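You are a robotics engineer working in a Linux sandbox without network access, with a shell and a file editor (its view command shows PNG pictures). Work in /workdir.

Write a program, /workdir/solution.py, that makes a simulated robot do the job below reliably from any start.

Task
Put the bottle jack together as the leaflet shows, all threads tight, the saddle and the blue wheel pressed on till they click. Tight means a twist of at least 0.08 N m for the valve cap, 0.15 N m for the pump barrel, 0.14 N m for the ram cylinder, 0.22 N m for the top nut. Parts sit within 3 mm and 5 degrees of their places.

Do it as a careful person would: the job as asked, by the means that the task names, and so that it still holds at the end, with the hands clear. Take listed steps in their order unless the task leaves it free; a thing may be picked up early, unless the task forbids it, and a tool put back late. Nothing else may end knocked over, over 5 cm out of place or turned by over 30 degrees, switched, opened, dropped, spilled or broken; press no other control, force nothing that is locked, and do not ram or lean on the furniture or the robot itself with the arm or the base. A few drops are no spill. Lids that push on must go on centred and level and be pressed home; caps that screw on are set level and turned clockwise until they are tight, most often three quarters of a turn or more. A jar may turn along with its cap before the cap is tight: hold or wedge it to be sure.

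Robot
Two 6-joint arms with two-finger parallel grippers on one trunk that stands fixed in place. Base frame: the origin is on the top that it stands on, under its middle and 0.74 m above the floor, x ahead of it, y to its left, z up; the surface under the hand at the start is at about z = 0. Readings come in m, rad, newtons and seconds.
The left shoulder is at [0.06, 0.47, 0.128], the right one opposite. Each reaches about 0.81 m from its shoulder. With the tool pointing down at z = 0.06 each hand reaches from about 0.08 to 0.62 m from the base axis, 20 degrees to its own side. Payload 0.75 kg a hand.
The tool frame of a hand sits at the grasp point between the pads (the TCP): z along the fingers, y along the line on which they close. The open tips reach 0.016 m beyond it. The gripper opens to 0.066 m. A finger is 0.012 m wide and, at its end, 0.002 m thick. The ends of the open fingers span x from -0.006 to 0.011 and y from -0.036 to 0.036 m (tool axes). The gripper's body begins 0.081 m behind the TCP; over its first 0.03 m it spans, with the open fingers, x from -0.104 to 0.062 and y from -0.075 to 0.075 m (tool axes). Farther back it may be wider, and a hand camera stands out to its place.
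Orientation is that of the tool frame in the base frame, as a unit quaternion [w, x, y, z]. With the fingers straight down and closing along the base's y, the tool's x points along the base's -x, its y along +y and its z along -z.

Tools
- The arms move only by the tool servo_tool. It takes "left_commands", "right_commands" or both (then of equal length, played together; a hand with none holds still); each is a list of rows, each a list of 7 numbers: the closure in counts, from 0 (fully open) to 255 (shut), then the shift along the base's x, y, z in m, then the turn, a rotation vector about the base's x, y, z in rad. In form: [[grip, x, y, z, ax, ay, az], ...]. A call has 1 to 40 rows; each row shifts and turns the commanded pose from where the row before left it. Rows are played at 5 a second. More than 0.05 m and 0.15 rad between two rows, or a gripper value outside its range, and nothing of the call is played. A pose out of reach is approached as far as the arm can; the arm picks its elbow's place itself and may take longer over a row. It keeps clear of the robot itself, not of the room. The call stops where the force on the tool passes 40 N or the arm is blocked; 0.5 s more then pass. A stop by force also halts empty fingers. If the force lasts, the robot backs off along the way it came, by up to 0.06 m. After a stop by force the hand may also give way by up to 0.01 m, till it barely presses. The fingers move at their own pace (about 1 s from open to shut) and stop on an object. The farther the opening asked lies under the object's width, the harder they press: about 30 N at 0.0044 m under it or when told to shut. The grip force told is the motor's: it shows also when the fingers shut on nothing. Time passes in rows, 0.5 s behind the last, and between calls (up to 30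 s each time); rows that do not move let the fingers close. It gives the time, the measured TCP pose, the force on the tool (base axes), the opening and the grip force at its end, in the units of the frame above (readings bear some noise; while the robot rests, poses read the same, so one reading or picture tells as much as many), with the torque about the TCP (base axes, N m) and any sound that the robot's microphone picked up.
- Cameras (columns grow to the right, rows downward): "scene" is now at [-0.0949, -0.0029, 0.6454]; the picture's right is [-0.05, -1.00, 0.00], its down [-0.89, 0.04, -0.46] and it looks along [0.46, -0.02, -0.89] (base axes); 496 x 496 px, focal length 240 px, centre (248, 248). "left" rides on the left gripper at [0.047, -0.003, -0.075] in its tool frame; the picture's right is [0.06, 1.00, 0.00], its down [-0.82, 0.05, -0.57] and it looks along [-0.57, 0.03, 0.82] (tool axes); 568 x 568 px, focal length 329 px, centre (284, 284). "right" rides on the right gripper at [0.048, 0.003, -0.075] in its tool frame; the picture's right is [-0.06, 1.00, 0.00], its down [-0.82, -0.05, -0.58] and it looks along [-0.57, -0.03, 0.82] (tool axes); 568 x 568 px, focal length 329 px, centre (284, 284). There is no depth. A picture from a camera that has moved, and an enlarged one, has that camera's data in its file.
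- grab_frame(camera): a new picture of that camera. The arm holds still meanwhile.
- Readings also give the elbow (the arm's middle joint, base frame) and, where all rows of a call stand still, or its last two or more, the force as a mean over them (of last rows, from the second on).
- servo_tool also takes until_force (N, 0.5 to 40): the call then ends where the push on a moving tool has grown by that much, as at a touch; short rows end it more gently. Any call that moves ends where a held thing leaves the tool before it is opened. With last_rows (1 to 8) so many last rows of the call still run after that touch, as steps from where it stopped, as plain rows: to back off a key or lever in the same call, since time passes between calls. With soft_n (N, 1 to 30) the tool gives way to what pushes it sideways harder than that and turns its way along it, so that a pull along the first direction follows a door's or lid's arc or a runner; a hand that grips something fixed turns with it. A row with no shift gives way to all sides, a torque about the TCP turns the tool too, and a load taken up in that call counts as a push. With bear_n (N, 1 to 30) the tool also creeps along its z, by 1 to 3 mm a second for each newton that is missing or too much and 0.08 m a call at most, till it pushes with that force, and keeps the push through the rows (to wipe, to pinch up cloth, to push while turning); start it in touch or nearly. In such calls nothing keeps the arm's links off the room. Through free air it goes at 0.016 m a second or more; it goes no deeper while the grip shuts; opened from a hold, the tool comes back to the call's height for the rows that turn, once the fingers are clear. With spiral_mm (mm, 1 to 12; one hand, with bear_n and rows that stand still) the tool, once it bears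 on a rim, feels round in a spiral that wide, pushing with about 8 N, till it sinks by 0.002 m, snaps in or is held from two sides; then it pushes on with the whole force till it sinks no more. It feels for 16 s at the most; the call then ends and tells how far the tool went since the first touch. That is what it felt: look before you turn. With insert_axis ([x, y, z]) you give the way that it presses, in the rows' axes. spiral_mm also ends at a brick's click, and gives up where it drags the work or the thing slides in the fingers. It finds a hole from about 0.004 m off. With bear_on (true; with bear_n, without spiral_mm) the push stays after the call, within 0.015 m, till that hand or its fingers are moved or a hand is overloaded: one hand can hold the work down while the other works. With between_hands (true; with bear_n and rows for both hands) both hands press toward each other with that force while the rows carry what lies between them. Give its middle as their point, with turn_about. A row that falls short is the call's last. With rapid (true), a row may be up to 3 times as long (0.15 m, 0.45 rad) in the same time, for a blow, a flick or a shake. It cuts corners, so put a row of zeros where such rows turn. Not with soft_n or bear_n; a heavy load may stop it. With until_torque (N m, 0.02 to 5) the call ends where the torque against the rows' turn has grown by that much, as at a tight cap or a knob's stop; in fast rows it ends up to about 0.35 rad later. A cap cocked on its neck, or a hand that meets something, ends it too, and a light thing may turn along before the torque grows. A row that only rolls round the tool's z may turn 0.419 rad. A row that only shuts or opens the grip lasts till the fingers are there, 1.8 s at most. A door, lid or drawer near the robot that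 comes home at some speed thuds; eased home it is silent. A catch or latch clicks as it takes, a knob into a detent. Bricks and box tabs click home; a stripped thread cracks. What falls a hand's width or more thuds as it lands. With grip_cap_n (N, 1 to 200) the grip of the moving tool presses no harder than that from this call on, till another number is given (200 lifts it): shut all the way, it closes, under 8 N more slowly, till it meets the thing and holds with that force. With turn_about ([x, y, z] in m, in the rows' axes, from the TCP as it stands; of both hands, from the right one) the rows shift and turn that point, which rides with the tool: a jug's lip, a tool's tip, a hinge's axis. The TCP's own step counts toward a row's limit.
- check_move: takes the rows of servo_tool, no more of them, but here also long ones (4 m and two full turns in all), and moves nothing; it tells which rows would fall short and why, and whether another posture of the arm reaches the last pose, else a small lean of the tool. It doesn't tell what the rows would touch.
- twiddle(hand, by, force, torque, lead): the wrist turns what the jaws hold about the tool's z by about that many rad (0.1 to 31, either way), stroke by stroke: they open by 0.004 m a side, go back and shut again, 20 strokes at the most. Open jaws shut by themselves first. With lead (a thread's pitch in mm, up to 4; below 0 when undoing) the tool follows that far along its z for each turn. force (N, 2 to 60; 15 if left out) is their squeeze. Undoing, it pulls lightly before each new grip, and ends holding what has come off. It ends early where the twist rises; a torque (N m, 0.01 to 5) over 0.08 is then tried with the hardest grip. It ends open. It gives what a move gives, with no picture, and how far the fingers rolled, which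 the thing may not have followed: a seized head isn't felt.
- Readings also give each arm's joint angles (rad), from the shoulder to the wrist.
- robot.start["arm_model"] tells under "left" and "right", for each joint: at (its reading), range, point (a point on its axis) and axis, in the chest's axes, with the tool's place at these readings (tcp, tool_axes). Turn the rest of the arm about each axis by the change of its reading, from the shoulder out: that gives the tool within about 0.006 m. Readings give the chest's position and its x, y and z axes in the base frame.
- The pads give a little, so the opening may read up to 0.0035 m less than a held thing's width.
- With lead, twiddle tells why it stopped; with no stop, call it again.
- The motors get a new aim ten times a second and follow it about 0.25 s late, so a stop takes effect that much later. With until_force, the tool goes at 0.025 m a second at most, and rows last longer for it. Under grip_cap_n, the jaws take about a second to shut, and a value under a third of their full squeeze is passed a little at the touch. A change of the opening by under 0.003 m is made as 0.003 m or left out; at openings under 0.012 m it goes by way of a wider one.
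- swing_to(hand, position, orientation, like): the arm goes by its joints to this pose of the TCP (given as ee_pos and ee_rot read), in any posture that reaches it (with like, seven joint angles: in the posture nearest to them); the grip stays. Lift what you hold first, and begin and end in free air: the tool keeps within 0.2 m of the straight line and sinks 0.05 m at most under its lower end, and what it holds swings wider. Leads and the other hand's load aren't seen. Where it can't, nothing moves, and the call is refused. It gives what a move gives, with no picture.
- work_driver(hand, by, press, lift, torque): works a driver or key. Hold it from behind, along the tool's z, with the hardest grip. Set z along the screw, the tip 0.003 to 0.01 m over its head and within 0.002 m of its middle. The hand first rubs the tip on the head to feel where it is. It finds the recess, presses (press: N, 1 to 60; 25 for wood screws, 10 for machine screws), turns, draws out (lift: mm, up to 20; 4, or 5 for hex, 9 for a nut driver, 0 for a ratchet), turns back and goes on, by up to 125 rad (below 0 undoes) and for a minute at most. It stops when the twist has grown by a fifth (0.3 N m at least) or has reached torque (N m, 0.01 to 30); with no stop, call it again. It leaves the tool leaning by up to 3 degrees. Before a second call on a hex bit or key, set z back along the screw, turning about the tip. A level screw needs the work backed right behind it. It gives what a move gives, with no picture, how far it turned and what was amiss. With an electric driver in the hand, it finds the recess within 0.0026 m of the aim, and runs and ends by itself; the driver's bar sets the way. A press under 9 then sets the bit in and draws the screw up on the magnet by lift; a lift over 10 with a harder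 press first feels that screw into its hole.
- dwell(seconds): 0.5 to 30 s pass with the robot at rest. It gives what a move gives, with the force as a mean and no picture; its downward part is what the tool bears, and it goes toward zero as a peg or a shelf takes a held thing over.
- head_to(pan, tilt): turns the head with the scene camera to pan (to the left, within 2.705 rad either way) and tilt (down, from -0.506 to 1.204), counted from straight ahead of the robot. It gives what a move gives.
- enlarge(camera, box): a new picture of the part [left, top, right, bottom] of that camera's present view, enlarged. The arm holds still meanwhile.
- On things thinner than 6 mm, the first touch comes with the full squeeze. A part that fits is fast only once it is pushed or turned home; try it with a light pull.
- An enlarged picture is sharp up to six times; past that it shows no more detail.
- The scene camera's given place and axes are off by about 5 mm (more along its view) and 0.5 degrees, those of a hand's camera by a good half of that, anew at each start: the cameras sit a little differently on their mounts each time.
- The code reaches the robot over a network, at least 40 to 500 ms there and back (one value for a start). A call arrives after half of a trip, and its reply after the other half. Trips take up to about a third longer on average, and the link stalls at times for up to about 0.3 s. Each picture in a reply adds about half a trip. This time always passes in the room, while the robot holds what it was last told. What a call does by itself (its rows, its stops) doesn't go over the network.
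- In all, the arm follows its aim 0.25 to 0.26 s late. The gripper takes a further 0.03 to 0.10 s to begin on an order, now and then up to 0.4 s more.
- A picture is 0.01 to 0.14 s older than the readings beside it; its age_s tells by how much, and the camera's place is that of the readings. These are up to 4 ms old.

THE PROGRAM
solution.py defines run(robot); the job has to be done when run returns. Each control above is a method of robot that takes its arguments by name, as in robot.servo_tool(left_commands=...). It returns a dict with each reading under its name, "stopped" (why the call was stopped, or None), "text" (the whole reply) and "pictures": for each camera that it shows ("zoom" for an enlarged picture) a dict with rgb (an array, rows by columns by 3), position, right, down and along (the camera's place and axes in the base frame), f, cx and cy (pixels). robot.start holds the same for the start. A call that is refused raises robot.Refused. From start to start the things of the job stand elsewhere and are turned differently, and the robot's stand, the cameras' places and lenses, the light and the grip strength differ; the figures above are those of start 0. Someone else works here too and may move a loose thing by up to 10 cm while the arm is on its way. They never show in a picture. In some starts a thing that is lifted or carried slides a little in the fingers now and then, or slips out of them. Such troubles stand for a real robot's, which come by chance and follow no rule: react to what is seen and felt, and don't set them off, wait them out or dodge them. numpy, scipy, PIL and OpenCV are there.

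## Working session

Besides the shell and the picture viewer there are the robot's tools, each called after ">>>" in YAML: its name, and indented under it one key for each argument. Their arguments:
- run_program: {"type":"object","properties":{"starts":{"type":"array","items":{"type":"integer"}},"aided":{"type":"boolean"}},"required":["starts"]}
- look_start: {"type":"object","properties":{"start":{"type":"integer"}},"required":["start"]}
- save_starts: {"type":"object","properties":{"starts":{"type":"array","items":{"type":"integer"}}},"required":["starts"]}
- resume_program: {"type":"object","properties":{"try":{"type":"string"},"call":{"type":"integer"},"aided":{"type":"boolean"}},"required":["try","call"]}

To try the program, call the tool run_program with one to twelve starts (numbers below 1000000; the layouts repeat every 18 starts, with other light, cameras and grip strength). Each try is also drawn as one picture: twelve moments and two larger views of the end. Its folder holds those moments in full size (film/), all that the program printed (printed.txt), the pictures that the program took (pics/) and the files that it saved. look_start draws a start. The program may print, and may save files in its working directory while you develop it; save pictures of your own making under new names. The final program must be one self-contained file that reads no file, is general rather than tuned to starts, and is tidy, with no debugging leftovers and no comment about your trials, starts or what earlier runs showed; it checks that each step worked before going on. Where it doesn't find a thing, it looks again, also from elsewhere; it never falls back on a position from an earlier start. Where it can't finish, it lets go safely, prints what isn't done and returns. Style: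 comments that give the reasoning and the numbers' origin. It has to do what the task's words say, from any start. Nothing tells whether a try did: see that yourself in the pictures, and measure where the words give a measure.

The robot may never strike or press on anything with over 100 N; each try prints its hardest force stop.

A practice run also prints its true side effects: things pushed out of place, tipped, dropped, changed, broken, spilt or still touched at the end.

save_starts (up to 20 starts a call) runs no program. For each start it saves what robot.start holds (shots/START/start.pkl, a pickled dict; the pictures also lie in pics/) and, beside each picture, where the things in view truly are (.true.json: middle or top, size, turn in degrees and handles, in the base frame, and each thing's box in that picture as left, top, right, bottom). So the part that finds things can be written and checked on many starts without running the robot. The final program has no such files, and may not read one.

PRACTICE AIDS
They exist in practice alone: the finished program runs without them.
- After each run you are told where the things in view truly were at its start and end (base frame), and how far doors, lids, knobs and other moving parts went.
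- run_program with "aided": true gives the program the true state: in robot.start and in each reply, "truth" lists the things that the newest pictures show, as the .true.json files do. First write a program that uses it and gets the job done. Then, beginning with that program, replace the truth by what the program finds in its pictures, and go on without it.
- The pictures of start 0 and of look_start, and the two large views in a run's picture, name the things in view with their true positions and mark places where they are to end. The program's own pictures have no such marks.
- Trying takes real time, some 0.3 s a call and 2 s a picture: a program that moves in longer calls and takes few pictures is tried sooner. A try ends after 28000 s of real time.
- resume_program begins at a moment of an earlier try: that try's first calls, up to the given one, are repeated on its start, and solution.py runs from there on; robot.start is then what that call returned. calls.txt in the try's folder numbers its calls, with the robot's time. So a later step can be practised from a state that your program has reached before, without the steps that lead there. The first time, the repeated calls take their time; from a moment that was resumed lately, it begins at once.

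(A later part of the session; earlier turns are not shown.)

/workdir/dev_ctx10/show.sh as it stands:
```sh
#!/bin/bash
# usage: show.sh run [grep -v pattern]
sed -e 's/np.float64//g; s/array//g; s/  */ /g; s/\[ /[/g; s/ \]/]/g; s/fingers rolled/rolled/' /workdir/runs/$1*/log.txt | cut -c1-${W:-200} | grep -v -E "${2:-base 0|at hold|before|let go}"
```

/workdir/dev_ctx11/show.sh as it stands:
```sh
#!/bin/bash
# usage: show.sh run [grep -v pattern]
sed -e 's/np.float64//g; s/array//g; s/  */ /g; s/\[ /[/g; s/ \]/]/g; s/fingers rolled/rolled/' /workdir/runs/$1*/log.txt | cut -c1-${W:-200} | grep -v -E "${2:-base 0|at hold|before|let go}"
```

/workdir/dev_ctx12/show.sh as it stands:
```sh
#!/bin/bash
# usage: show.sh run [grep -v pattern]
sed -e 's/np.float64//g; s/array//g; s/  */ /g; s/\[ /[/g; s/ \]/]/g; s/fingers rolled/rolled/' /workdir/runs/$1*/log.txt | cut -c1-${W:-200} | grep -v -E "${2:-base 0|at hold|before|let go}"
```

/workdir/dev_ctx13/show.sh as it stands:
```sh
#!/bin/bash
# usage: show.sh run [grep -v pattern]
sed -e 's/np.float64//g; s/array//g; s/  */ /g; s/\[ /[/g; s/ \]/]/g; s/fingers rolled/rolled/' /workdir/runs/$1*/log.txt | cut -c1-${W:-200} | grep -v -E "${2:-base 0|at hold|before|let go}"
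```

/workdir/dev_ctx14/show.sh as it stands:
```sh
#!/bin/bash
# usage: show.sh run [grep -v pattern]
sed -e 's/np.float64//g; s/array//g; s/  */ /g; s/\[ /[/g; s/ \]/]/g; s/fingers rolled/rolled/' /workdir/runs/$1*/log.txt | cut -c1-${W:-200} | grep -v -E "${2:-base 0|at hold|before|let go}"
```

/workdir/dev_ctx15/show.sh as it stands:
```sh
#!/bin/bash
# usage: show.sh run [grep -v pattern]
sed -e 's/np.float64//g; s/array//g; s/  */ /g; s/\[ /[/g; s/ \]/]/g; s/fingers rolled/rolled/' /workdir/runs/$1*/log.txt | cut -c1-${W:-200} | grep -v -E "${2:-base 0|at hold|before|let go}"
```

```bash
cd /workdir/dev; sed -n 471,930p m9*.py
```

```text
            if left < back + MM or stuck == tries:
                break
            was = left
            arm.step_to(shifted(tool, out * max(back, left - np.clip(0.4 * (left - back), 0.003, 0.014))))
            left = self.miss(arm, tool, out)[0]
            stuck = stuck + 1 if left > was - 0.7 * MM else 0
            log("advance", state(arm, tool, out))

    def lower(self, arm, tool, out, back):
        """Go down till the tool is that far over a pose, with the big joints all the time going the same way."""
        for _ in range(9):
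            over = self.miss(arm, tool, out)[0] - back
            if over < 0.7 * MM:
                break
            self.wriggle(arm, tool, min(over, 0.003))
            log("lower", state(arm, tool, out))

    def feel_in(self, arm, seat, tool):
        """Sweep a frail load over its seat, wider and wider and bearing on it with some 2 N, till it sinks in."""
        free, sweep = np.clip(arm.force[2], -1, 1.5), np.array([0.3 if seat.kind == "lever" else 0.9, 1])
        for wide in (2.2, 2.2, 2.5, 3, 3.5, 4.5, 5.5):
            self.wriggle(arm, tool, np.clip((free + 2.5 - arm.force[2]) * SPRINGINESS, -0.004, 0.002), wide * sweep)
            log("wriggle", wide, state(arm, tool, Z))
            if self.miss(arm, tool, Z)[0] < seat.depth - 2.5 * MM:
                break

    def push_in(self, arm, seat, tool):
        """Push the load in lightly. Where it catches on a rim, feel round for the way in. Gives how far it is short of its seat."""
        out, frail = self.base.T[:3, :3] @ seat.way, seat.kind in FRAIL

        def left():
            return self.miss(arm, tool, out)[0]

        for radius in (0, 0) if frail else (0, 3, 4):
            if frail:
                self.feel_in(arm, seat, tool)
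            elif radius:
                reply = self.bear(arm, -out, 8, spiral_mm=radius)
                log("spiral", state(arm, tool, out, reply))
            else:
                self.advance(arm, tool, out, seat.depth - 0.003)
            was = np.inf
            for _ in range(12):
                if left() > was - 0.5 * MM:
                    break
                was = left()
                # A push strays sideways, so a long bore is followed in steps once the part is in it.
                if seat.short + 0.02 < was < seat.depth - 0.008:
                    self.advance(arm, tool, out, seat.short + 0.01)
                reply = self.bear(arm, -out, 2 if frail else 4, 1 + np.clip(left() - seat.short, 0, 0.016) / 0.016)
                log("bear", state(arm, tool, out, reply))
            if self.miss(arm, tool, out)[1] > 0.007:   # it has slid off beside its seat
                break
            # Fingers that have taken a valve low meet the port first; let go, it drops the rest.
            if left() < seat.short + (7 if seat.kind == "valve" else 2.5) * MM:
                return left()
        raise Trouble("the %s does not go in" % seat.kind)

    def push_lever_home(self, arm, seat, tool):
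        """Slide the lever along the fork's floor up to its back wall, which brings the holes in line.
        Where its nose catches in a hole of the fork, it tries again nearer to either side."""
        out, across = self.base.T[:3, :2].T
        home, left = shifted(tool, -out * np.linalg.norm(seat.entry - seat.T) + Z * self.miss(arm, tool, Z)[0]), 0
        self.ease(arm)
        for width in (opening(arm.width), 0):   # let go for a moment, it lies down flat if it has swivelled
            arm.grip(width)
        for aside in (0, 1.5, -1.5, 3, -3):
            lane = shifted(home, across * aside * MM)
            if aside:
                arm.step_to(shifted(lane, out * (left + 0.002)))
            self.advance(arm, lane, out, 0)
            reply = self.bear(arm, -out, 3, 2)
            log("home", aside, state(arm, home, out, reply))
            left = self.miss(arm, home, out)[0]
            if left < 2.2 * MM:
                return
        raise Trouble("the lever does not go home")

    def withdraw(self, arm, seat):
        """Get a hand clear of whatever it was at, with its load if it has one."""
        if arm.load:
            out = self.base.T[:3, :3] @ seat.way
            off = (arm.T @ arm.load[1] - self.base.T @ seat.entry)[:3, 3]
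            start, far = arm.T, seat.clear + 0.02 - off @ out
            if np.linalg.norm(np.cross(off, out)) > 0.015 or far < 0:
                out, far = Z, max(0, 0.05 - carry(arm.T @ arm.load[1], skin_of(arm.load[0].kind))[:, 2].min())
            self.ease(arm)
            arm.jolted = True
            for by in np.arange(0.005, far + 0.01, 0.012):
                arm.step_to(shifted(start, out * by))
        elif self.room(arm).clearance(arm.q, arm.width) < 0.012 or arm.T[2, 3] < 0.15:
            self.let_go(arm)

    def flatten(self, arm, seat, tool):
        """Press the washer, which may have tipped in the fingers, level on the stud's top. It comes
        down 4 mm toward one finger, so that it meets the stud on both sides of the line that it tips about."""
        beside = Seat("washer", seat.T[:3, 3] / MM + (inv(self.base.T) @ tool)[:3, 1] * 4 + Z * 4, seat.depth / MM)
        arm.jolted = False
        tool = self.bring(arm, beside, tool)
        self.lower(arm, tool, Z, beside.depth - 0.003)
        reply = self.bear(arm, -Z, 7, 2.4)
        log("flatten", state(arm, tool, Z, reply))
        self.withdraw(arm, beside)
        arm.jolted = False

    def tips_washer(self, arm):
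        """Whether the washer is tipped by more than it can be with the stud through it, which is 18 degrees."""
        load, hold, arm.jolted = arm.load, arm.hold, True
        self.check_load(arm, arm.look())
        level = (arm.T @ arm.load[1])[2, 2]
        log("washer tilt", np.arccos(level) / DEG)
        arm.load, arm.hold = load, hold
        return level < np.cos(28 * DEG)

    def insert(self, seat):
        """Fetch the part and put it on its seat. Gives the arm, which still holds it, and its tool's pose."""
        for last in (False, False, True):
            arm, tool = self.fetch(seat)
            if seat.kind == "washer" and arm.jolted:
                self.flatten(arm, seat, tool)
            tool, thing = self.bring(arm, seat, tool), arm.load[0]
            self.clicks = arm.clicks
            if seat.kind == "seal":   # there is no room for a finger between it and its spigot, so it drops the last bit
                arm.step_to(shifted(tool, Z * seat.short))
                log("lowered", state(arm, tool, Z))
                return arm, tool
            short = self.push_in(arm, seat, tool)
            if seat.kind == "washer" and self.tips_washer(arm):
                raise Trouble("the washer has tipped on its stud")
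            # The cylinder's ends look alike, but only one has a thread. The other sinks to the floor of the ring.
            if seat.kind != "cylinder" or short > 0.4 * seat.short or not thing.either_way or last:
                return arm, tool
            self.withdraw(arm, seat)
            self.set_down(arm)
            thing.T, thing.either_way = thing.T @ overturned(EITHER_WAY["cylinder"]), False

    def free_roll(self, arm, tool, width):
        """How far the open hand can roll back and forth from that pose, within its range and without touching."""
        room, q, roll = self.room(arm), arm.joints(tool), np.eye(6)[5]

        def free(angle):
            return leeway(q + roll * angle) > 0 and room.clearance(q + roll * angle, width, enough=0.005, tips=False) > 2 * MM

        return [max([0, *itertools.takewhile(free, sign * np.arange(0.04, HALF, 0.04))], key=abs) for sign in (-1, 1)]

    def screw(self, arm, seat, tool):
        """Turn the part till it is tight, in strokes as long as there is room for."""
        kind, (torque, pitch) = seat.kind, SCREWED[seat.kind]
        size, (station, *_) = HOLDS[kind]
        width = min(OPEN, (size + (18 if kind == "nut" else 12)) * MM)
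        thread = FULL * seat.short / (pitch * MM)

        def rolled(T, angle, down=0.0):
            return T @ pose(PAD + Z * down, Z * angle) @ pose(-PAD)

        # Each stroke starts with the pads squarely on the part's axis.
        square = self.base.T @ seat.T @ hold_on(Hold(station))
        square = rolled(square, yaw_of(inv(square) @ tool))
        low, high = self.free_roll(arm, square, width)
        low, high = min(low, -stroke(kind) / 2), max(high, stroke(kind) / 2)
        low = max(low, min(-HALF / 2, high - HALF) - 0.6 * (kind == "nut"))
        flats = FULL / 6 if kind == "nut" else 0.01   # the fingers must come back onto the nut's flats
        log("strokes", low, high)
        self.ease(arm)
        arm.load, turned, stops, firm = None, 0, 0, 0
        for _ in range(int(2.5 * thread / min(high - low, HALF)) + 8):
            back = low + (turned - low) % flats
            start = rolled(square, back, min(0, turned / thread - 1) * seat.short)
            arm.grip(width)
            arm.follow([np.r_[arm.q[:5], arm.joints(start)[5]]], speed=0.08, rapid=True)
            arm.settle_at(start, 1.2 * MM, PAD, tries=4)
            arm.grip(0)
            if abs(arm.width - size * MM) > (8 if kind == "nut" else 3.5) * MM:
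                raise Trouble("the fingers did not close on the %s" % kind)
            # A stop takes a quarter of a second, so the end of the thread is neared slowly.
            by, brisk = min(high - back, HALF), 0.9 * thread - turned
            by, speed = (min(by, brisk), 0.035) if brisk > 0.3 and not stops else (by, 0.01)
            before, roll, twist = arm.T, arm.q[5], arm.twist
            reply = arm.follow([arm.joints(rolled(before, angle, angle / thread * seat.short + MM))
                                for angle in np.linspace(0, by, 12)[1:]], speed, until_torque=1.5 * torque)
            gain = arm.q[5] - roll
            turned += gain
            if gain > 0.3:
                square = shifted(square, self.off_axis(before, arm.T, square))
            log("stroke", turned, "twist", twist, arm.twist, "off", step_between(start, before)[:3] * 1e3, (carry(arm.T, PAD) - carry(before, PAD)) * 1e3, "sq", (carry(square, PAD) - carry(self.base.T, seat.T[:3, 3]))[:2] * 1e3, arm.force, arm.width * 1e3, (reply["stopped"] or "")[:20], reply["text"].count("heard"))
            # One stop might be a rub. The thread is at its end when a fresh grip gets no farther than
            # the pads and joints give; thrice, if it should be longer than it has been so far.
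            stops = stops + 1 if reply["stopped"] else 0
            firm = firm + 1 if stops and gain < 0.45 else 0
            if stops >= 2 and firm >= (1 if turned > 0.75 * thread else 3):
                return arm.grip(width)
            if turned > 2 * thread:
                break
        raise Trouble("the %s does not get tight" % kind)

    @staticmethod
    def off_axis(before, after, square):
        """By how much to shift the hand for its next stroke. The last one went round the part's true axis, which
        moves if the base does, and ended with that axis between the pads. Along them, it may lie on their middle 2.5 mm."""
        R, (a, b, aimed) = (after @ inv(before))[:2, :2], (carry(T, PAD)[:2] for T in (before, after, square))
        along = before[:2, 0] @ (np.linalg.solve(np.eye(2) - R, b - R @ a) - aimed)
        shifts = 0.7 * (along - np.clip(along, -1.5 * MM, MM)), 0.8 * after[:2, 1] @ (b - aimed)
        return np.r_[np.c_[before[:2, 0], after[:2, 1]] @ np.clip(shifts, -2 * MM, 2 * MM), 0]

    def reach_over(self, seat, station, width, leans=(0,)):
        """Bring an empty hand over a part that is on its seat. Gives the arm, and its tool's pose for that place on the part."""
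        site = seat_site(rooms_of(self, self.bodies()), Seat(seat.kind, seat.T[:3, 3] / MM, 20), self.base)
        site.width = width
        cost, tool, arm = min(((*site.best(arm, Hold(station, lean * DEG)), arm) for arm in self.arms.values() for lean in leans),
                              key=lambda offer: offer[0] + 0.3 * np.linalg.norm(offer[2].T[:3, 3] - site.T[:3, 3]))
        if cost == np.inf:
            raise Trouble("no hand can get at the %s" % seat.kind)
        log("reach over", seat.kind, cost, arm.side, (inv(self.base.T) @ tool)[:2, 0])
        hold = inv(self.base.T) @ tool
        self.park(self.other(arm))
        self.travel(arm, arm.joints(drawn_back(tool, 0.045)))
        arm.grip(opening(width))
        return arm, self.check_base(arm, arm.look()) @ hold

    def centre_seal(self, arm, tool, off):
        """Close the fingers round a seal that lies off its spigot by that much, as nearly along that as there is room
        for. tool has its tips on the seal's seat. On the tank, they reach under that for a side that hangs down.
        Gives the tool's pose as it has been turned, or None if the seal jams the fingers."""
        room, tips = self.room(arm), carry(tool, TIPS)
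        low, aside = Z * (0.002 if tips[2] < 0.05 else -0.006), 0.5 * off
        tools = [pose(tips + low, Z * roll) @ pose(-tips) @ tool for roll in np.arange(-90, 91, 15) * DEG]
        ways = [(T, arm.joints(shifted(T, aside))) for T in tools if np.linalg.norm(off) > 2.2 * MM]
        tool = max((T for T, q in ways if leeway(q) > 0 and room.clearance(q, OPEN, enough=MM) > 0.5 * MM),
                   key=lambda T: abs(T[:3, 1] @ off), default=shifted(tool, low))
        arm.follow([np.r_[arm.q[:5], arm.joints(tool)[5]]])
        for height in (0.018, 0):
            arm.settle_at(shifted(tool, aside + Z * height), 1.5 * MM)
        arm.settle_at(tool, 0.8 * MM)
        arm.grip(0.053)
        log("centred", off * 1e3, tool[:2, 1], (arm.T - tool)[:3, 3] * 1e3, arm.width * 1e3, arm.force)
        closed = arm.width < 54.7 * MM
        arm.grip(0.062)
        arm.step_to(shifted(tool, Z * 0.022 - low))
        return shifted(tool, -low) if closed else None

    def tamp_seal(self, arm, tool, shift):
        """Press the seal down with both tips on its wall, that many mm to one side of its
        middle if there is room. Gives how high over its seat they end, and leaves them over it."""
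        room, width = self.room(arm), 2 * WALL * MM - MM
        for shift in shift * np.array([1, 0.8, 0.6, 0]):
            at, width = nudged(tool, [shift * MM, 0, 0, 0, 0, 0]), (2 * np.sqrt(WALL ** 2 - shift ** 2) - 1) * MM
            if room.clearance(arm.joints(shifted(at, Z * 0.004)), width, enough=MM, tips=False) > 0:
                break
        arm.grip(width)
        arm.settle_at(shifted(at, Z * 0.019), 0.6 * MM)
        height = self.press(arm, at, 24)
        log("pressed", shift, height * 1e3)
        for by in (0.01, 0.022):
            arm.step_to(shifted(at, Z * by))
        return height

    def press_seal(self, arm, seat):
        """Centre the seal on its spigot and press it down, till the tips end its thickness of 4 mm over
        its seat and it is not seen to lie aside. One that has jammed askew is rocked free. Tells whether it is home."""
        lie, height = self.look_at(seat, arm), 0
        for _ in range(4):
            arm, tool = self.reach_over(seat, 10, 0.056)
            tool = shifted(tool, carry(self.base.T, seat.T[:3, 3]) - carry(tool, TIPS))
            tool = self.centre_seal(arm, tool, np.zeros(3) if lie is None else self.base.T[:3, :2] @ lie[:2, 3])
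            shifts, height = (17, -17, 0) if height > 6.5 * MM else (0,), 0
            for shift in () if tool is None else shifts:
                height = self.tamp_seal(arm, tool, shift)
            self.draw_back(arm)
            lie = self.look_at(seat, arm)
            if 2.5 * MM < height < 6.5 * MM and (lie is None or np.linalg.norm(lie[:2, 3]) < 2.2 * MM):
                return True
            if lie is None and height < 2.5 * MM:
                break
        return False

    def click(self, arm, seat):
        """Press the part on till it clicks, which takes up to 25 N: in the fingers, and where they slide on it, with their tips."""
        for force in (12, 19) if arm and arm.load else ():
            if arm.clicks == self.clicks:
                reply = self.bear(arm, -Z, force, 2.4)
                log("press", force, state2(arm, arm.T, Z, reply))
        if arm and arm.clicks > self.clicks:
            return arm
        if arm:
            self.let_go(arm)
        top = 2 * middle(SHAPE[seat.kind])[2]
        arm, tool = self.reach_over(seat, top / MM + 7, 0.006, (0, 15, -15, 30, -30))
        tool = shifted(tool, carry(self.base.T @ seat.T, Z * top) - carry(tool, TIPS))
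        arm.grip(0.006)
        arm.settle_at(shifted(tool, Z * (seat.short + 0.004)))
        clicks = arm.clicks
        height = self.press(arm, tool, 32, lambda: arm.clicks > clicks)
        log("tips", height * 1e3, arm.clicks - clicks)
        # One that has clicked before stays silent, but then the tips get down to its seated height.
        if arm.clicks == clicks and height > 0.7 * seat.short:
            raise Trouble("the %s does not click" % seat.kind)
        return arm

    def how_it_lies(self, arm, seat, pic):
        """How well a picture shows the part at its seat, or in one of the ways in which it may be amiss there, and its pose in the seat's axes."""
        base = inv(pic.T) @ self.check_base(arm, pic)
        others, home, trials = [(self.base.solids, base)] + arm.in_view(), base @ seat.T, []
        for start, play in [(np.eye(4), 0.6)] + [(T, 1.5) for T in AMISS.get(seat.kind, ())]:
            T = prior = home @ start
            for reach in (8, 4):
                T, share, _ = fit(pic, SHAPE[seat.kind], T, [play * MM, play * MM, 2.5 * MM, 2 * play * DEG, 2 * play * DEG,
                                                             (2 if seat.kind == "lever" else 20) * DEG], others, reach, prior)
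            trials.append((share, inv(home) @ T))
        best = max(trials, key=lambda trial: trial[0])
        log("seated", seat.kind, trials[0][0], best[0], best[1][:3, 3] * 1e3, np.arccos(min(1, best[1][2, 2])) / DEG, pic=pic, Tc=home @ best[1], base=base, kind=seat.kind, n=len(self.to_fit), mount=arm.mount, width=arm.width)
        return max(trials, key=lambda trial: trial[0])

    def look_at(self, seat, arm):
        """The part's pose in its seat's axes, or None if it is not seen there. The hand that has just left it looks
        first; where that leaves doubt, the nearer hand looks from two sides. Up to 45 % of its outline may find edges
        at an empty seat in one view, but hardly in most."""
        place, views = carry(self.base.T @ seat.T, middle(SHAPE[seat.kind])), []
        for along in [None] * bool(arm) + [unit(self.base.T[:3, :3] @ [0, side, -1.5]) for side in (1, -1)]:
            if along is not None:
                arm = self.nearer_arm(place)
            pic = arm.look() if along is None else self.go_and_look(arm, place, 0.16, along)
            with contextlib.suppress(Trouble):
                views += [self.how_it_lies(arm, seat, pic)] if pic else []
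            if views and views[-1][0] > 0.5:
                return views[-1][1]
        if not views:
            raise Trouble("the base is not where it was")
        if np.median([share for share, _ in views]) > 0.38:
            return max(views, key=lambda view: view[0])[1]
        return None

    def lies_right(self, arm, seat):
        """Whether the part is seen on its seat. A washer or lever that is amiss there is taken up again."""
        lie = self.look_at(seat, arm)
        if lie is not None and seat.kind in AMISS and (abs(lie[2, 3]) > 4 * MM or lie[2, 2] < np.cos(15 * DEG)):
            self.placed = False
            self.loose.append(Thing(seat.kind, self.base.T @ seat.T @ lie))
            self.fetch(seat)
            return False
        return lie is not None

    def fit_part(self, seat):
        arm = None
        if not self.placed:
            arm, tool = self.insert(seat)
            self.placed = True
        if seat.kind in SCREWED:
            if arm is None:
                arm, tool = self.reach_over(seat, HOLDS[seat.kind][1][0], HOLDS[seat.kind][0] * MM)
            self.screw(arm, seat, tool)
        elif seat.kind in CLICKED:
            arm = self.click(arm, seat)
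        elif seat.kind == "tank" and arm:
            self.bear(arm, -Z, 12, 2)   # firmly onto its seal
        elif seat.kind == "lever" and arm:
            self.push_lever_home(arm, seat, tool)
        if arm:
            self.let_go(arm)
        if not (self.press_seal if seat.kind == "seal" else self.lies_right)(arm, seat):
            self.placed = False
            raise Trouble("the %s is not on its seat" % seat.kind)
        self.base.fitted = self.base.fitted + seat.solids
        self.to_fit.pop(0)
        self.placed = False
        for arm in self.arms.values():
            arm.mishaps.clear()

    def take_back(self):
        """Count the part that was fitted last as a loose one, so that it is put in anew."""
        seat = STEPS[-len(self.to_fit) - 1]
        self.base.fitted = self.base.fitted[:-len(seat.solids)]
        self.to_fit.insert(0, seat)
        lie = self.look_at(seat, None)
        if lie is not None:
            self.loose.append(Thing(seat.kind, self.base.T @ seat.T @ lie))

    def recover(self, seat, failures):
        """After a trouble: get clear, and find out where everything is. Every second time a part that is still in the
        fingers is taken anew; the washer less often, as it is hard to get off the table. A pin that the holes have
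        twice refused shows that the lever is not in line."""
        for arm in self.arms.values():
            if not self.parked(arm):
                self.last_seen = arm.T[:3, 3]
                arm.mishaps.append(arm.T)
                self.placed &= not arm.load
                self.withdraw(arm, seat)
        self.refresh()
        regrip = [arm for arm in self.arms.values() if heavy(arm) or arm.load and failures % (4 if seat.kind == "washer" else 2) == 0]
        for arm in regrip:
            self.set_down(arm)
        self.measure_base()
        if seat.kind != "seal" and (self.placed or seat.kind in self.missing()):
            self.placed = self.look_at(seat, None) is not None
        if seat.kind == "pin" and regrip:
            self.take_back()
        self.search(any_rest=True)
        # A thin seal is hard to tell from the edges of its seat. If it is nowhere else, the fingers feel for it there.
        self.placed |= seat.kind == "seal" and "seal" in self.missing()

    def work(self):
        """Go through the steps. A step that goes wrong is tried again from what is then seen."""
        failures, troubled, settled = collections.Counter(), False, None
        while self.to_fit:
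            try:
                if troubled:
                    self.recover(self.to_fit[0], failures[self.to_fit[0]])
                # The base slides by and by as parts are screwed and pushed in.
                moved = settled is None or np.linalg.norm(row_between(settled, self.base.T) * [1, 1, 0, 0, 0, 0.1]) > 0.006
                if (troubled or moved) and not any(arm.load for arm in self.arms.values()):
                    self.place_base()
                    settled = self.base.T
                    save(self, "placed")  # DEV
                self.fit_part(self.to_fit[0])
                troubled = False
                save(self, str(len(STEPS) - len(self.to_fit) - 1))  # DEV
            except Trouble as trouble:
                seat, troubled = self.to_fit[0], True
                print("Trouble with the %s: %s." % (seat.kind, trouble))
                log("TROUBLE", trouble)
                failures[seat] += 1
                save(self, "trouble%d" % Spy.calls)  # DEV
                if failures[seat] > 8 or max(arm.clock for arm in self.arms.values()) > PATIENCE:
                    raise

    def leave(self):
        """End with empty hands that are clear of everything. A load for which
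        there is no good place is lowered till it touches, and let go there."""
        for arm in self.arms.values():
            with contextlib.suppress(Trouble):
                if self.to_fit and not self.parked(arm):
                    self.withdraw(arm, self.to_fit[0])
                if arm.load:
                    self.set_down(arm)
            with contextlib.suppress(Trouble):
                if arm.load:
                    self.park(arm)
                    for _ in range(4):
                        self.bear(arm, -Z, 3, 6)
                    self.let_go(arm)
                self.park(arm)


def run(robot):
    robot = Spy(robot)  # DEV
    job = Job(robot)
    try:
        job = begin(job)  # DEV
        job.survey() if job.base.T is None else None  # DEV
        job.work()
        print("The jack is put together.")
    except (Trouble, robot.Refused) as trouble:
        print("Stopped, as %s. Not fitted: %s." % (trouble, ", ".join(seat.kind for seat in job.to_fit)))
    if job.base.T is not None:
        job.leave()
```

```bash
cd /workdir/dev; cat m5*.py m6*.py
```

```text
# ---------------------------------------------------------------- the arms
# Lengths and ranges are those of robot.start["arm_model"]. Angles about a link's own length count
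# the same way round for both arms here; the left arm reads them with the other sign.

SHOULDER = {"left": pose((0.06, 0.47, 0.128)), "right": pose((0.06, -0.47, 0.128))}
UPPER_ARM, FOREARM, HAND = np.array([0.06, 0, 0.3]), 0.3, 0.1997
CRANK = np.arctan2(UPPER_ARM[0], UPPER_ARM[2])
# The ranges less what the joints may be misread by. Elbow and wrist also stay clear of being
# straight, where a small step of the tool would take a large one of the joints.
LOWEST = np.array([-2.9, -1.7, CRANK + 0.4, -2.9, 0.3, -2.9])
HIGHEST = np.array([2.9, 1.12, 2.9, 2.9, 2.08, 2.9])
DOWN = turn(Y * np.pi)   # the tool's axes when it points straight down


def links(shoulder, q):
    """The elbow, the wrist and the tool's pose at these joint angles."""
    upper = shoulder[:3, :3] @ turn(Z * q[0]) @ turn(Y * q[1])
    lower = upper @ turn(Y * q[2])
    tool = lower @ turn(Z * q[3]) @ turn(Y * q[4]) @ turn(Z * q[5])
    elbow = shoulder[:3, 3] + upper @ UPPER_ARM
    wrist = elbow + lower[:, 2] * FOREARM
    return elbow, wrist, pose(wrist + tool[:, 2] * HAND, tool)


def tool_at(shoulder, q):
    return links(shoulder, q)[2]


def joints_for(shoulder, T):
    """The joint angles for a pose of the tool, with the elbow up. Out of reach, the elbow is straight."""
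    T = inv(shoulder) @ T
    x, y, z = T[:3, 3] - T[:3, 2] * HAND
    upper = np.linalg.norm(UPPER_ARM)
    bend = np.arccos(np.clip((x * x + y * y + z * z - upper ** 2 - FOREARM ** 2) / (2 * upper * FOREARM), -1, 1))
    lift = np.arctan2(np.hypot(x, y), z) - np.arctan2(FOREARM * np.sin(bend), upper + FOREARM * np.cos(bend))
    waist = np.arctan2(y, x)
    R = (turn(Z * waist) @ turn(Y * (lift + bend))).T @ T[:3, :3]
    return np.array([waist, lift - CRANK, bend + CRANK, np.arctan2(R[1, 2], R[0, 2]),
                     np.arccos(np.clip(R[2, 2], -1, 1)), np.arctan2(R[2, 1], -R[2, 0])])


def leeway(q):
    """How far the joints are from their bounds; negative beyond them."""
    return min(np.min(q - LOWEST), np.min(HIGHEST - q))


def row_between(A, B):
    return np.r_[B[:3, 3] - A[:3, 3], turn_of(B[:3, :3] @ A[:3, :3].T)]


OPEN = 66 * MM
STILL = np.zeros(6)
# By how much its aim must lead a joint before it slides, from small steps to and fro.
STICTION = np.array([3.5, 12, 9, 2.5, 4.5, 2.5]) * 1e-3
HANG = 1.2 * DEG   # by how much the hand hangs under a fresh aim, as the joints give


class Trouble(Exception):
    """A step went otherwise than it should."""


class Arm:
    """One arm. Its joints are misread by constant offsets, and both it and its camera are mounted a little
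    otherwise than told; once that is known, q and T are its true angles and the tool's true pose."""

    def __init__(self, robot, side):
        self.robot, self.side = robot, side
        self.shoulder, self.offsets = SHOULDER[side], np.zeros(6)
        self.closure = 0
        self.load = None          # the thing in the fingers, and its pose in the tool's axes
        self.hold = None          # how it was taken
        self.jolted = False       # whether it has since been tilted or has met something
        self.push = 0             # the force that the hand was last told to bear down with
        self.clicks = 0
        self.mishaps = []         # the tool's poses at which the present step has gone wrong
        self.note(robot.start)
        self.aim_afresh()
        self.told_mount = inv(self.T) @ Picture(robot.start["pictures"][side]).T
        self.mount = self.told_mount

    def note(self, reply):
        w, *xyz = reply[self.side + "_ee_rot"]
        self.read = joints_for(SHOULDER[self.side], pose(reply[self.side + "_ee_pos"], Rotation.from_quat([*xyz, w]).as_matrix()))
        self.clock, self.width = reply["clock"], reply[self.side + "_width"]
        self.force = np.array(reply.get(self.side + "_mean force", reply[self.side + "_force"]))
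        self.twist = reply[self.side + "_moment"] @ self.T[:3, 2]
        self.clicks += any(sound in reply.get("text", "") for sound in ("snap", "click"))
        return reply

    @property
    def q(self):
        return self.read + self.offsets

    @property
    def T(self):
        return tool_at(self.shoulder, self.q)

    def joints(self, T):
        return joints_for(self.shoulder, T)

    def aim_afresh(self):
        """At the start and after a stop, the robot aims at where its hand is."""
        self.lead = np.zeros(6)   # how far each joint's aim is from where it would rest without friction
        self.aimed = turn(-HANG * turn(Z * self.read[0]) @ Y) @ tool_at(SHOULDER[self.side], self.read)[:3, :3]

    @property
    def slant(self):
        """The turn from the tool's axes as they are read to those that the rows have added up to."""
        return self.aimed @ tool_at(SHOULDER[self.side], self.read)[:3, :3].T

    def aim_for(self, q):
        """The pose to aim at for these true angles, but for a steady shift. The slant comes
        from the joints' give, so it must stay in the arm's plane when the hand rolls."""
        T, waist = tool_at(SHOULDER[self.side], q - self.offsets), turn(Z * (q - self.q)[0])
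        return pose(T[:3, 3], waist @ self.slant @ waist.T @ T[:3, :3])

    def look(self):
        """A picture from the hand's camera, with the camera's true pose. The joints creep on after a
        move and a picture is older than its readings, so the arm first comes to rest."""
        self.play([STILL] * 2)
        pic = Picture(self.robot.grab_frame(camera=self.side)["pictures"][self.side])
        self.read = pic.read = joints_for(SHOULDER[self.side], pic.T @ inv(self.told_mount))
        pic.T = self.T @ self.mount
        return pic

    def in_view(self, load=True):
        """The fingers and what they hold, as bodies in the camera's axes."""
        bodies = [(finger_solids(round(self.width / MM)), inv(self.mount))]
        if load and self.load:
            bodies.append((SHAPE[self.load[0].kind], inv(self.mount) @ self.load[1]))
        return bodies

    def play(self, steps, **options):
        """Play rows of shifts and turns, in as many calls as it takes."""
        rows = [[int(self.closure), *map(float, step)] for step in steps]
        for first in range(0, len(rows), 40):
            reply = self.note(self.robot.servo_tool(**{self.side + "_commands": rows[first:first + 40]}, **options))
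            for row in rows[first:first + 40]:
                self.aimed = turn(row[4:]) @ self.aimed
            if reply["stopped"] or np.linalg.norm(turn_of(self.slant)) > 12 * DEG:
                self.aim_afresh()
            if self.load and (self.width < 0.3 * HOLDS[self.load[0].kind][0] * MM or "left the tool" in (reply["stopped"] or "")):
                (thing, held), self.load = self.load, None
                thing.T = self.T @ held
                raise Trouble("the %s slipped out of the fingers" % thing.kind)
            if reply["stopped"]:
                if "spiral_mm" in options or "until_torque" in options or "left the tool" in reply["stopped"]:
                    break
                raise Trouble("the %s arm was %s" % (self.side, reply["stopped"]))
        return reply

    def follow(self, way, speed=0.03, **options):
        """Go by a list of joint angles, starting and ending gently. speed is in m a row; the tool
        turns by 4 rad for each m of that, which keeps under the 0.15 rad that a row may have. A nearly
        straight elbow goes slowly, as its friction reads as a large force then."""
        way = np.array([self.q, *way])
        fine = np.vstack([np.linspace(a, b, int(np.abs(b - a).max() / 0.02) + 1, endpoint=False)
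                          for a, b in zip(way, way[1:])] + [way[-1]])
        poses = [self.aim_for(q) for q in fine]
        steps = np.array([row_between(a, b) for a, b in zip(poses, poses[1:])])
        elbow = np.abs(np.diff(fine[:, 2])) * 0.35 / np.maximum(fine[1:, 2] - CRANK, 0.4) ** 2
        lengths = [np.linalg.norm(steps[:, :3], axis=1), np.linalg.norm(steps[:, 3:], axis=1) / 4, elbow]
        done = np.r_[0, np.cumsum(np.max(lengths, axis=0) + 1e-9)]
        count = int(done[-1] / speed) + 1
        pace = np.convolve(np.ones(count), np.ones(min(count, 3)))
        marks = np.r_[0, np.cumsum(pace)] / pace.sum() * done[-1]
        stops = np.array([np.interp(marks, done, joint) for joint in fine.T]).T
        poses = [self.aim_for(q) for q in stops]
        steps = [row_between(a, b) for a, b in zip(poses, poses[1:])]
        reply = self.play(steps, **options)
        for change in () if reply["stopped"] else np.diff(stops, axis=0):
            self.lead = np.clip(self.lead + change, -STICTION, STICTION)
        return reply

    def line_to(self, T, speed=0.015):
        """Take the tool straight to a pose."""
        start = self.T
        count = int(max(np.linalg.norm((T - start)[:3, 3]) / 0.005, np.linalg.norm(turn_of(inv(start) @ T)) / 0.1)) + 1
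        return self.follow([self.joints(between(start, T, k / count)) for k in range(count + 1)], speed)

    def shift_aim(self, change, **options):
        """Shift the joints' aims by these angles."""
        row = row_between(self.aim_for(self.q), self.aim_for(self.q + change))
        count = int(max(np.linalg.norm(row[:3]) / 0.015, np.linalg.norm(row[3:]) / 0.08)) + 1
        return self.play([row / count] * count, **options)

    def step_to(self, T, **options):
        """One short step to a pose, aiming each joint that is to move ahead by its stiction.
        Gives by how much the joints fell short, beyond that."""
        change, before = self.joints(T) - self.q, self.read
        lead = 0.8 * STICTION * np.clip(change / 0.004, -1, 1)
        self.shift_aim(change + lead - self.lead, **options)
        lead += change - (self.read - before)
        self.lead = np.clip(lead, -STICTION, STICTION)
        return lead - self.lead

    def settle_at(self, T, within=1.0 * MM, point=(0, 0, 0.015), tries=6):
        """Step toward a pose until a point that rides with the tool is where it should be. A force
        beyond what friction shows means that the hand has come down on something; it then eases off."""
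        wound, force = np.zeros(6), max(6, self.force[2])
        for _ in range(tries):
            if self.off(T, point) < within:
                break
            wound += self.step_to(T)
            if self.force[2] > force + 12:
                log("landed", self.force, (self.T - T)[:3, 3] * 1e3)
                self.shift_aim(-wound)
                break
        return self.off(T, point) < within

    def off(self, T, point):
        """How far the tool is from a pose; a degree counts like a millimetre."""
        return max(np.linalg.norm(carry(self.T, point) - carry(T, point)),
                   np.linalg.norm(turn_of(inv(T) @ self.T)) * MM / DEG)

    def mishaps_at(self, tool, within):
        """How often the present step has gone wrong near that pose of the tool."""
        return sum(np.linalg.norm(row_between(T, tool) * [1, 1, 1, 0.12, 0.12, 0.12]) < within for T in self.mishaps)

    def open_to(self, width):
        """Set the opening for the rows to come."""
        self.closure = round(255 * np.clip(1 - width / OPEN, 0, 1))

    def grip(self, width, **options):
        self.open_to(width)
        return self.play([STILL], **options)


# ---------------------------------------------------------------- keeping clear

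def link_solid(a, b, radius):
    length = np.linalg.norm(b - a)
    return rod(FINGER, radius, -30, length / MM + 30, at=a / MM, rot=swing(Z, (b - a) / length))


def arm_bodies(arm):
    elbow, wrist, T = links(arm.shoulder, arm.q)
    return [(PALM + finger_solids(round(arm.width / MM)), T),
            ([link_solid(arm.shoulder[:3, 3], elbow, 60), link_solid(elbow, wrist, 40)], np.eye(4))]


# The mast with its foot, and the arms' pedestals.
STAND = [rod(FINGER, 50, 0, 55), box(FINGER, -200, 32, -32, 32, 0, 700),
         *(rod(FINGER, radius, 0, top, at=(60, y, 0)) for y in (470, -470) for radius, top in ((103, 20), (76, 100), (66, 170)))]


# The robot keeps its hands this far from its shoulders' axes, and refuses to go on otherwise. By its own readings, it also
# keeps these points of a hand (mm, tool's axes) so far from the middle of the arm's foot, as check_move tells.
GUARDS = [rod(FINGER, 88, 40, 190, at=(60, y, 0)) for y in (470, -470)]
GUARDED = np.array([(0, y, z, far) for y in (36, -36) for z, far in ((-5, 123), (-59, 148))]) * MM


@functools.lru_cache(64)
def hand_skin(width):
    """Points on the hand in the tool's axes, each with the room that it wants beyond that of the tips."""
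    undersides = [[(x, y, high[2]) for x in np.arange(low[0], high[0], 0.012)[1:] for y in np.arange(low[1], high[1], 0.012)[1:]]
                  for low, high in ((s.corners.min(axis=0), s.corners.max(axis=0)) for s in PALM[:4])]
    points = np.vstack([s.skin((3.5 if k % 4 == 0 else 8) * MM) for k, s in enumerate(finger_solids(width))]
                       + [s.skin(12 * MM) for s in PALM] + undersides)
    return points, np.interp(points[:, 2], [-0.08, 0.0], [4 * MM, 0])


class Room:
    """What an arm must keep clear of: the table, the robot's stand and a list of bodies."""

    def __init__(self, arm, bodies):
        self.shoulder, self.offsets, self.told_shoulder = arm.shoulder, arm.offsets, SHOULDER[arm.side]
        self.solids = [(solid, inv(T)) for solids, T in [(STAND + GUARDS, np.eye(4)), *bodies] for solid in solids]
        self.centres = np.array([carry(inv(back), solid.centre) for solid, back in self.solids])
        self.radii = np.array([solid.radius for solid, _ in self.solids])

    def gap(self, points, wants=0.0, enough=0.04, table=True):
        """The least distance of points from anything, less what each wants; at most enough."""
        wants = np.broadcast_to(wants, len(points))
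        least = min(enough, np.min(points[:, 2] - wants)) if table else enough
        low, high = (points - wants[:, None]).min(axis=0), (points + wants[:, None]).max(axis=0)
        away = np.linalg.norm(self.centres - np.clip(self.centres, low, high), axis=1) - self.radii
        for k in np.argsort(away):
            if away[k] > max(least, 0):
                break
            solid, back = self.solids[k]
            least = min(least, np.min(solid.gaps(carry(back, points)) - wants))
        return least

    def clearance(self, q, width, load=None, enough=0.04, tips=True, table=True):
        """How much room the arm has at these joint angles. load holds points that ride with the tool."""
        elbow, wrist, T = links(self.shoulder, q)
        points, wants = hand_skin(round(width / MM))
        if not tips:
            points, wants = points[points[:, 2] < 0], wants[points[:, 2] < 0]
        points = carry(T, points)
        least = self.gap(points, wants, enough, table)
        least = self.gap(np.linspace(elbow, wrist, 8), 0.045, least)
        if load is not None:
            least = self.gap(carry(T, load), 0, least)
        # With the wrist bent far, the bracket on the hand can meet the arm's own forearm.
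        # That needs no margin, nor does the robot's guard round the arm's foot, so these gaps count tenfold.
        back = unit(elbow - wrist)
        nearest = wrist + np.maximum((points - wrist) @ back, 0.105)[:, None] * back
        least = min(least, 10 * (np.linalg.norm(points - nearest, axis=1).min() - 0.045))
        foot = self.told_shoulder[:3, 3] * [1, 1, 0] + Z * 0.026
        if np.linalg.norm(T[:3, 3] - foot) < 0.24:
            guarded = carry(tool_at(self.told_shoulder, q - self.offsets), GUARDED[:, :3])
            least = min(least, 10 * np.min(np.linalg.norm(guarded - foot, axis=1) - GUARDED[:, 3]))
        return least

    def way(self, start, goal, width, load=None, margin=0.025, steady=False):
        """Joint angles that lead from start to goal through free air, or None. Two trees of free
        steps grow toward each other from the ends. Near an end that has less room than the margin,
        so much less is asked. A steady way tilts the hand no more than its ends ask for."""
        ends = [(q, min(self.clearance(q, width, load), margin) - 1.5 * MM) for q in (start, goal)]
        # How far the hand gets by a radian of each joint, roughly.
        lever = np.array([0.5, 0.5, 0.4, 0.2, 0.25, 0.1])
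        spare = min(0, leeway(start), leeway(goal)) - 0.01

        def leg(a, b):
            shares = np.linspace(0, 1, int(np.linalg.norm((b - a) * lever) / 0.012) + 2)
            if not steady:
                return a + np.outer(shares, b - a)
            A, B = tool_at(self.shoulder, a), tool_at(self.shoulder, b)
            return np.array([joints_for(self.shoulder, between(A, B, share)) for share in shares])

        def free(a, b):
            steps = leg(a, b)
            if min(map(leeway, steps)) < spare or np.abs(np.diff(steps, axis=0)).max() > 0.5:
                return False
            for k in sorted(range(1, len(steps)), key=lambda k: -(k & -k)):
                need = min(margin, *(room + 0.15 * np.linalg.norm((steps[k] - end) * lever) for end, room in ends))
                if self.clearance(steps[k], width, load, need) < need:
                    return False
            return True

        def shortened(way):
            for _ in range(2):
                legs = [leg(a, b) for a, b in zip(way, way[1:])]
                way = [q for steps in legs for q in (steps[0], steps[len(steps) // 2])] + [way[-1]]
                short, k = [way[0]], 0
                while k < len(way) - 1:
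                    k = next((j for j in range(len(way) - 1, k + 1, -1) if free(way[k], way[j])), k + 1)
                    short.append(way[k])
                way = short
            return np.vstack([leg(a, b)[1:] for a, b in zip(way, way[1:])])

        if free(start, goal):
            return leg(start, goal)[1:]
        chance = np.random.default_rng(0)
        trees = [[(start, None)], [(goal, None)]]
        for n in range(600):
            mine, other = trees[n % 2], trees[1 - n % 2]
            centre = between(tool_at(self.shoulder, mine[0][0]), tool_at(self.shoulder, other[0][0]), chance.random() ** 2)
            spread = 0.03 + n * 0.0004
            T = shifted(centre, chance.normal(size=3) * spread + Z * 2 * spread)
            if steady:
                q = joints_for(self.shoulder, pose(T[:3, 3], turn(Z * chance.normal() * 12 * spread) @ T[:3, :3]))
            else:
                q = np.clip(joints_for(self.shoulder, T) + chance.normal(size=6) * spread * [0, 1, 1, 2, 4, 4], LOWEST, HIGHEST)
            nodes = [min(tree, key=lambda node: np.linalg.norm((node[0] - q) * lever)) for tree in (mine, other)]
            if leeway(q) >= 0 and free(nodes[0][0], q):
                mine.append((q, nodes[0]))
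                if free(nodes[1][0], q):
                    way = [q]
                    for node in nodes:
                        way.reverse()
                        while node:
                            way.append(node[0])
                            node = node[1]
                    return shortened(way if n % 2 == 0 else way[::-1])
        return None
```

```bash
cd /workdir/dev; ls /workdir/runs/054_start138 | head -40; W=160 ./show.sh 054_start138 "base 0|at hold|before|let go|view |cost |advance|bear|stroke|load |trim|gripped" | head -120
```

```text
calls.pkl
calls.txt
film
film.png
log.pkl
log.txt
pics
printed.txt
replies.txt
solution.py
state_0.pkl
state_1.pkl
state_2.pkl
state_placed.pkl
state_trouble1006.pkl
state_trouble1063.pkl
state_trouble213.pkl
state_trouble351.pkl
state_trouble428.pkl
state_trouble607.pkl
state_trouble664.pkl
state_trouble721.pkl
state_trouble778.pkl
state_trouble835.pkl
state_trouble892.pkl
state_trouble949.pkl
[0] luck [0.14 0.56 0.35 0.36]
[11] base found [(0.93), (0.63)]
[11] stock ['cap', 'washer', 'ram', 'nut', 'spring', 'pin', 'handle']
[59] stock ['cap', 'washer', 'ram', 'nut', 'spring', 'pin', 'handle']
[62] stock ['cap', 'washer', 'ram', 'nut', 'spring', 'pin', 'handle']
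[65] stock ['cap', 'washer', 'ram', 'nut', 'spring', 'pin', 'handle']
[68] stock ['cap', 'washer', 'ram', 'nut', 'spring', 'pin', 'handle']
[71] stock ['cap', 'washer', 'ram', 'nut', 'spring', 'pin', 'handle']
[74] stock ['cap', 'washer', 'ram', 'nut', 'spring', 'pin', 'handle']
[78] stock ['cap', 'washer', 'ram', 'nut', 'spring', 'pin', 'handle']
[81] stock ['washer', 'ram', 'nut', 'spring', 'pin', 'handle']
[84] stock ['washer', 'ram', 'nut', 'spring', 'pin', 'handle']
[87] stock ['washer', 'ram', 'nut', 'pin', 'handle']
[90] stock ['washer', 'ram', 'nut', 'pin', 'handle']
[93] stock ['washer', 'ram', 'nut', 'pin', 'handle']
[93] unsuited pin [0.13 -0.02] -91.102
[93] unsuited pin [0.13 -0.02] -106.102
[93] unsuited pin [0.13 -0.02] -76.102
[93] unsuited pin [0.15 -0.02] -106.102
[93] unsuited pin [0.13 0.01] -91.102
[93] unsuited pin [0.13 -0.02] -121.102
[93] unsuited pin [0.13 0.01] -106.102
[93] unsuited pin [0.13 0.01] -76.102
[93] unsuited pin [0.15 0.01] -106.102
[93] unsuited pin [0.15 0.01] -121.102
[93] unsuited pin [0.13 0.03] -76.102
[93] unsuited pin [0.15 0.03] -76.102
[93] unsuited pin [0.15 -0.02] -91.102
[93] unsuited pin [0.15 0.01] -136.102
[93] unsuited pin [0.15 -0.02] -76.102
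[93] unsuited pin [0.15 0.01] -91.102
[93] unsuited pin [0.15 -0.02] -61.102
[93] unsuited pin [0.15 0.01] -76.102
[93] unsuited pin [0.13 0.03] -91.102
[93] unsuited pin [0.15 0.03] -91.102
[93] unsuited pin [0.18 0.01] -106.102
[93] unsuited pin [0.15 0.01] -61.102
[93] unsuited pin [0.13 0.03] -106.102
[93] unsuited pin [0.15 0.03] -106.102
[93] unsuited pin [0.18 0.01] -121.102
[93] unsuited pin [0.18 0.01] -61.102
[93] unsuited pin [0.18 0.03] -106.102
[93] unsuited pin [0.15 0.03] -121.102
[93] unsuited pin [0.15 0.03] -61.102
[93] unsuited pin [0.18 0.01] -136.102
[93] unsuited pin [0.18 0.03] -121.102
[93] unsuited pin [0.18 0.03] -61.102
[93] unsuited pin [0.18 0.01] -91.102
[93] unsuited pin [0.13 0.06] -61.102
[93] unsuited pin [0.18 0.03] -136.102
[93] unsuited pin [0.2 0.01] -91.102
[93] unsuited pin [0.18 0.01] -76.102
[93] unsuited pin [0.23 0.01] -91.102
[93] unsuited pin [0.18 0.03] -91.102
[93] unsuited pin [0.2 0.01] -106.102
[93] unsuited pin [0.2 0.01] -76.102
[93] slide right 0.274 [0.05 0.17] -120.000 []
[108] drag -2.213 [-45.1 173.32 0.63 0.19 -0.36 117.7] [-3.2 -9.7 -3.4] 24.100
[109] drag 4.793 [-43.49 167.66 0.67 -0.01 0.13 114.78] [-3. -7.3 -2.8] 24.100
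[110] drag 12.497 [-42.5 161.7 0.47 0.2 -0.11 110.75] [-3.5 -7.4 -1.4] 24.500
[111] drag 21.749 [-41.03 155.19 0.38 -0.07 0.2 106.64] [-4. -8.7 -1.6] 24.100
[112] drag 31.531 [-39.49 148.72 0. 0.27 0.14 102.21] [-3.7 -7.6 -2.3] 24.500
[113] drag 41.727 [-37.1 141.52 -0.11 -0.09 -0.17 97.48] [-2.4 -6.3 -4.5] 24.100
[114] drag 52.926 [-34.34 135.11 -0.42 0.24 0.02 92.7] [-2.1 -7.1 -4.] 24.100
[115] drag 63.751 [-32.64 129.43 -1.03 0.22 0.24 88.49] [-5. -8.6 -3.] 24.500
[116] drag 73.198 [-31.62 122.52 -1.16 0.03 -0.1 84.3] [-4.5 -7. -2.5] 24.500
[117] drag 83.262 [-30.09 115.87 -1.3 -0.06 -0.06 79.72] [-3.9 -7.9 -0.1] 24.500
[118] drag 93.767 [-28.16 109.16 -2.05 0.15 0.07 75.16] [-4.3 -10.5 0.1] 24.500
[119] drag 104.355 [-26.49 102.79 -2.12 0.05 -0.07 70.82] [-3.6 -10. 0.1] 24.500
[120] drag 114.394 [-24.28 95.11 -2.52 -0.02 0.28 65.9] [-3.5 -9.1 -0.3] 24.100
[121] drag 126.111 [-21.45 88.53 -2.93 0.26 -0.14 61.22] [-3.5 -6.9 -4.1] 24.100
[122] drag 136.926 [-20.44 82.06 -2.92 0.48 0.19 56.96] [-3.9 -8.1 -3.4] 24.100
[123] drag 146.809 [-17.54 74.46 -3.01 0.22 -0.12 52.41] [-4.4 -7.1 -2.4] 24.100
[124] drag 158.113 [-16.21 67.41 -3.36 0.44 -0.05 47.58] [-3.6 -6.5 -2.2] 24.100
[125] drag 169.168 [-14.95 60.09 -3.27 0.06 0.17 42.5] [-3.1 -9.5 -2.5] 23.800
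[126] drag 180.711 [-13.55 52.68 -3.66 0.27 0.06 37.72] [-2.3 -8.5 -1.9] 23.800
[127] drag 191.941 [-12.04 45.48 -3.7 0.34 -0.01 32.86] [-2.6 -8.4 -3.1] 23.800
[128] drag 203.164 [-10.89 38.46 -4.07 0.59 0.01 27.56] [-1.4 -8.7 -1.7] 24.100
[129] drag 214.777 [-10.36 30.83 -4.24 0.65 -0.03 22.34] [-2.7 -8.3 -1.] 24.100
[130] drag 226.584 [-8.75 23.94 -5.06 0.82 -0.01 17.42] [-0.8 -9.2 -0.3] 24.100
[131] drag 237.706 [-7.01 17.04 -6.03 0.96 0.24 12.18] [-1.7 -10.9 -0.2] 24.100
[132] drag 249.278 [-4.02 10.32 -6.75 0.9 0.18 7.17] [-0.8 -11.9 1.1] 24.100
[133] drag 260.634 [-1.09 3.38 -7.31 0.77 0.06 2.56] [-0.5 -10. -1.7] 24.500
[134] drag 271.614 [-0.5 -0.77 -7.01 0.6 0.02 -0.38] [-0.2 -9.7 -9.9] 24.100
[136] dragged 0.357 [2.87 0.41 -2.01 5.96 1.51 6.28]
[138] dragged 0.370 [1.82 2. -0.28 6.98 1.79 6.74]
[148] unsuited barrel [0.17 0.02] 149.242
[148] unsuited lever [0.17 0.05] 149.242
[148] unsuited lever [0.15 0.05] 149.242
[148] unsuited barrel [0.17 0.05] 134.242
[148] slide left 0.215 [-0.03 0.02] -15.000 []
[158] drag 2.114 [-29.51 -2.97 0.26 -0.19 -0.27 12.87] [4.1 -12.6 -7.2] 24.100
[159] drag 6.496 [-24.16 -3.5 0.71 0.21 0.1 10.44] [4.4 -12.8 -7.1] 24.100
[160] drag 13.322 [-18.1 -3.55 0.73 -0.14 0.13 7.74] [5.5 -12.3 -6.8] 24.100
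[161] drag 20.997 [-12.23 -1.94 0.93 -0.04 0. 4.73] [5.2 -10.8 -5.4] 24.100
[162] drag 28.855 [-4.97 -0.62 1.4 -0.1 0.17 1.72] [5.1 -9.9 -6.] 24.100
[163] drag 37.809 [0.29 0.76 1.79 -0.01 0.03 -0.38] [6.1 -10.8 -5.8] 23.800
[165] dragged 0.585 [0.51 1.18 -0.1 0.49 -0.27 -0.23]
[167] dragged 0.575 [1.15 1.16 -0.03 0.55 -0.3 -0.47]
[176] saved placed wall 913 cpu 157 clock 346
[176] plan valve 0.156 right tilts [0, 0] to [170.62 -20.43 18.] cam [0. 1.] hold Hold(station=22.5, lean=0.0, aside=0, cant=0, rise=0)
[180] refind valve 0.839 [-1.09 0. 0.] -0.001
[180] plan valve 0.156 right tilts [0, 0] to [170.62 -20.43 18.] cam [0. 1.] hold Hold(station=22.5, lean=0.0, aside=0, cant=0, rise=0)
[183] refind valve 0.837 [-0.2 -0.01 0.] -0.000
[183] plan valve 0.155 right tilts [0, 0] to [170.62 -20.43 18.] cam [0. 1.] hold Hold(station=22.5, lean=0.0, aside=0, cant=0, rise=0)
[186] refind valve 0.827 [0.04 0.1 -0.] 0.000
[186] plan valve 0.155 right tilts [0, 0] to [170.62 -20.43 18.] cam [0. 1.] hold Hold(station=22.5, lean=0.0, aside=0, cant=0, rise=0)
[189] refind valve 0.805 [0. -0.16 0.] -0.000
[189] plan valve 0.156 right tilts [0, 0] to [170.62 -20.43 18.] cam [0. 1.] hold Hold(station=22.5, lean=0.0, aside=0, cant=0, rise=0)
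[192] refind valve 0.792 [-0.06 0.06 0.] -0.001
[192] plan valve 0.155 right tilts [0, 0] to [170.62 -20.43 18.] cam [0. 1.] hold Hold(station=22.5, lean=0.0, aside=0, cant=0, rise=0)
[195] refind valve 0.805 [0.02 -0.08 0.] -0.001
[195] plan valve 0.156 right tilts [0, 0] to [170.62 -20.43 18.] cam [0. 1.] hold Hold(station=22.5, lean=0.0, aside=0, cant=0, rise=0)
[198] refind valve 0.759 [0.01 -0.04 0.] -0.001
[198] plan valve 0.156 right tilts [0, 0] to [170.62 -20.43 18.] cam [0. 1.] hold Hold(station=22.5, lean=0.0, aside=0, cant=0, rise=0)
[201] refind valve 0.802 [-0. 0.05 0.] 0.000
[201] plan valve 0.156 right tilts [0, 0] to [170.62 -20.43 18.] cam [0. 1.] hold Hold(station=22.5, lean=0.0, aside=0, cant=0, rise=0)
[204] refind valve 0.809 [-0.1 -0.03 0.] -0.000
[204] plan valve 0.165 right tilts [0, 0] to [170.62 -20.43 18.] cam [0. 1.] hold Hold(station=22.5, lean=0.0, aside=0, cant=0, rise=0)
[207] refind valve 0.860 [-0.13 -0.29 0.] -0.001
```

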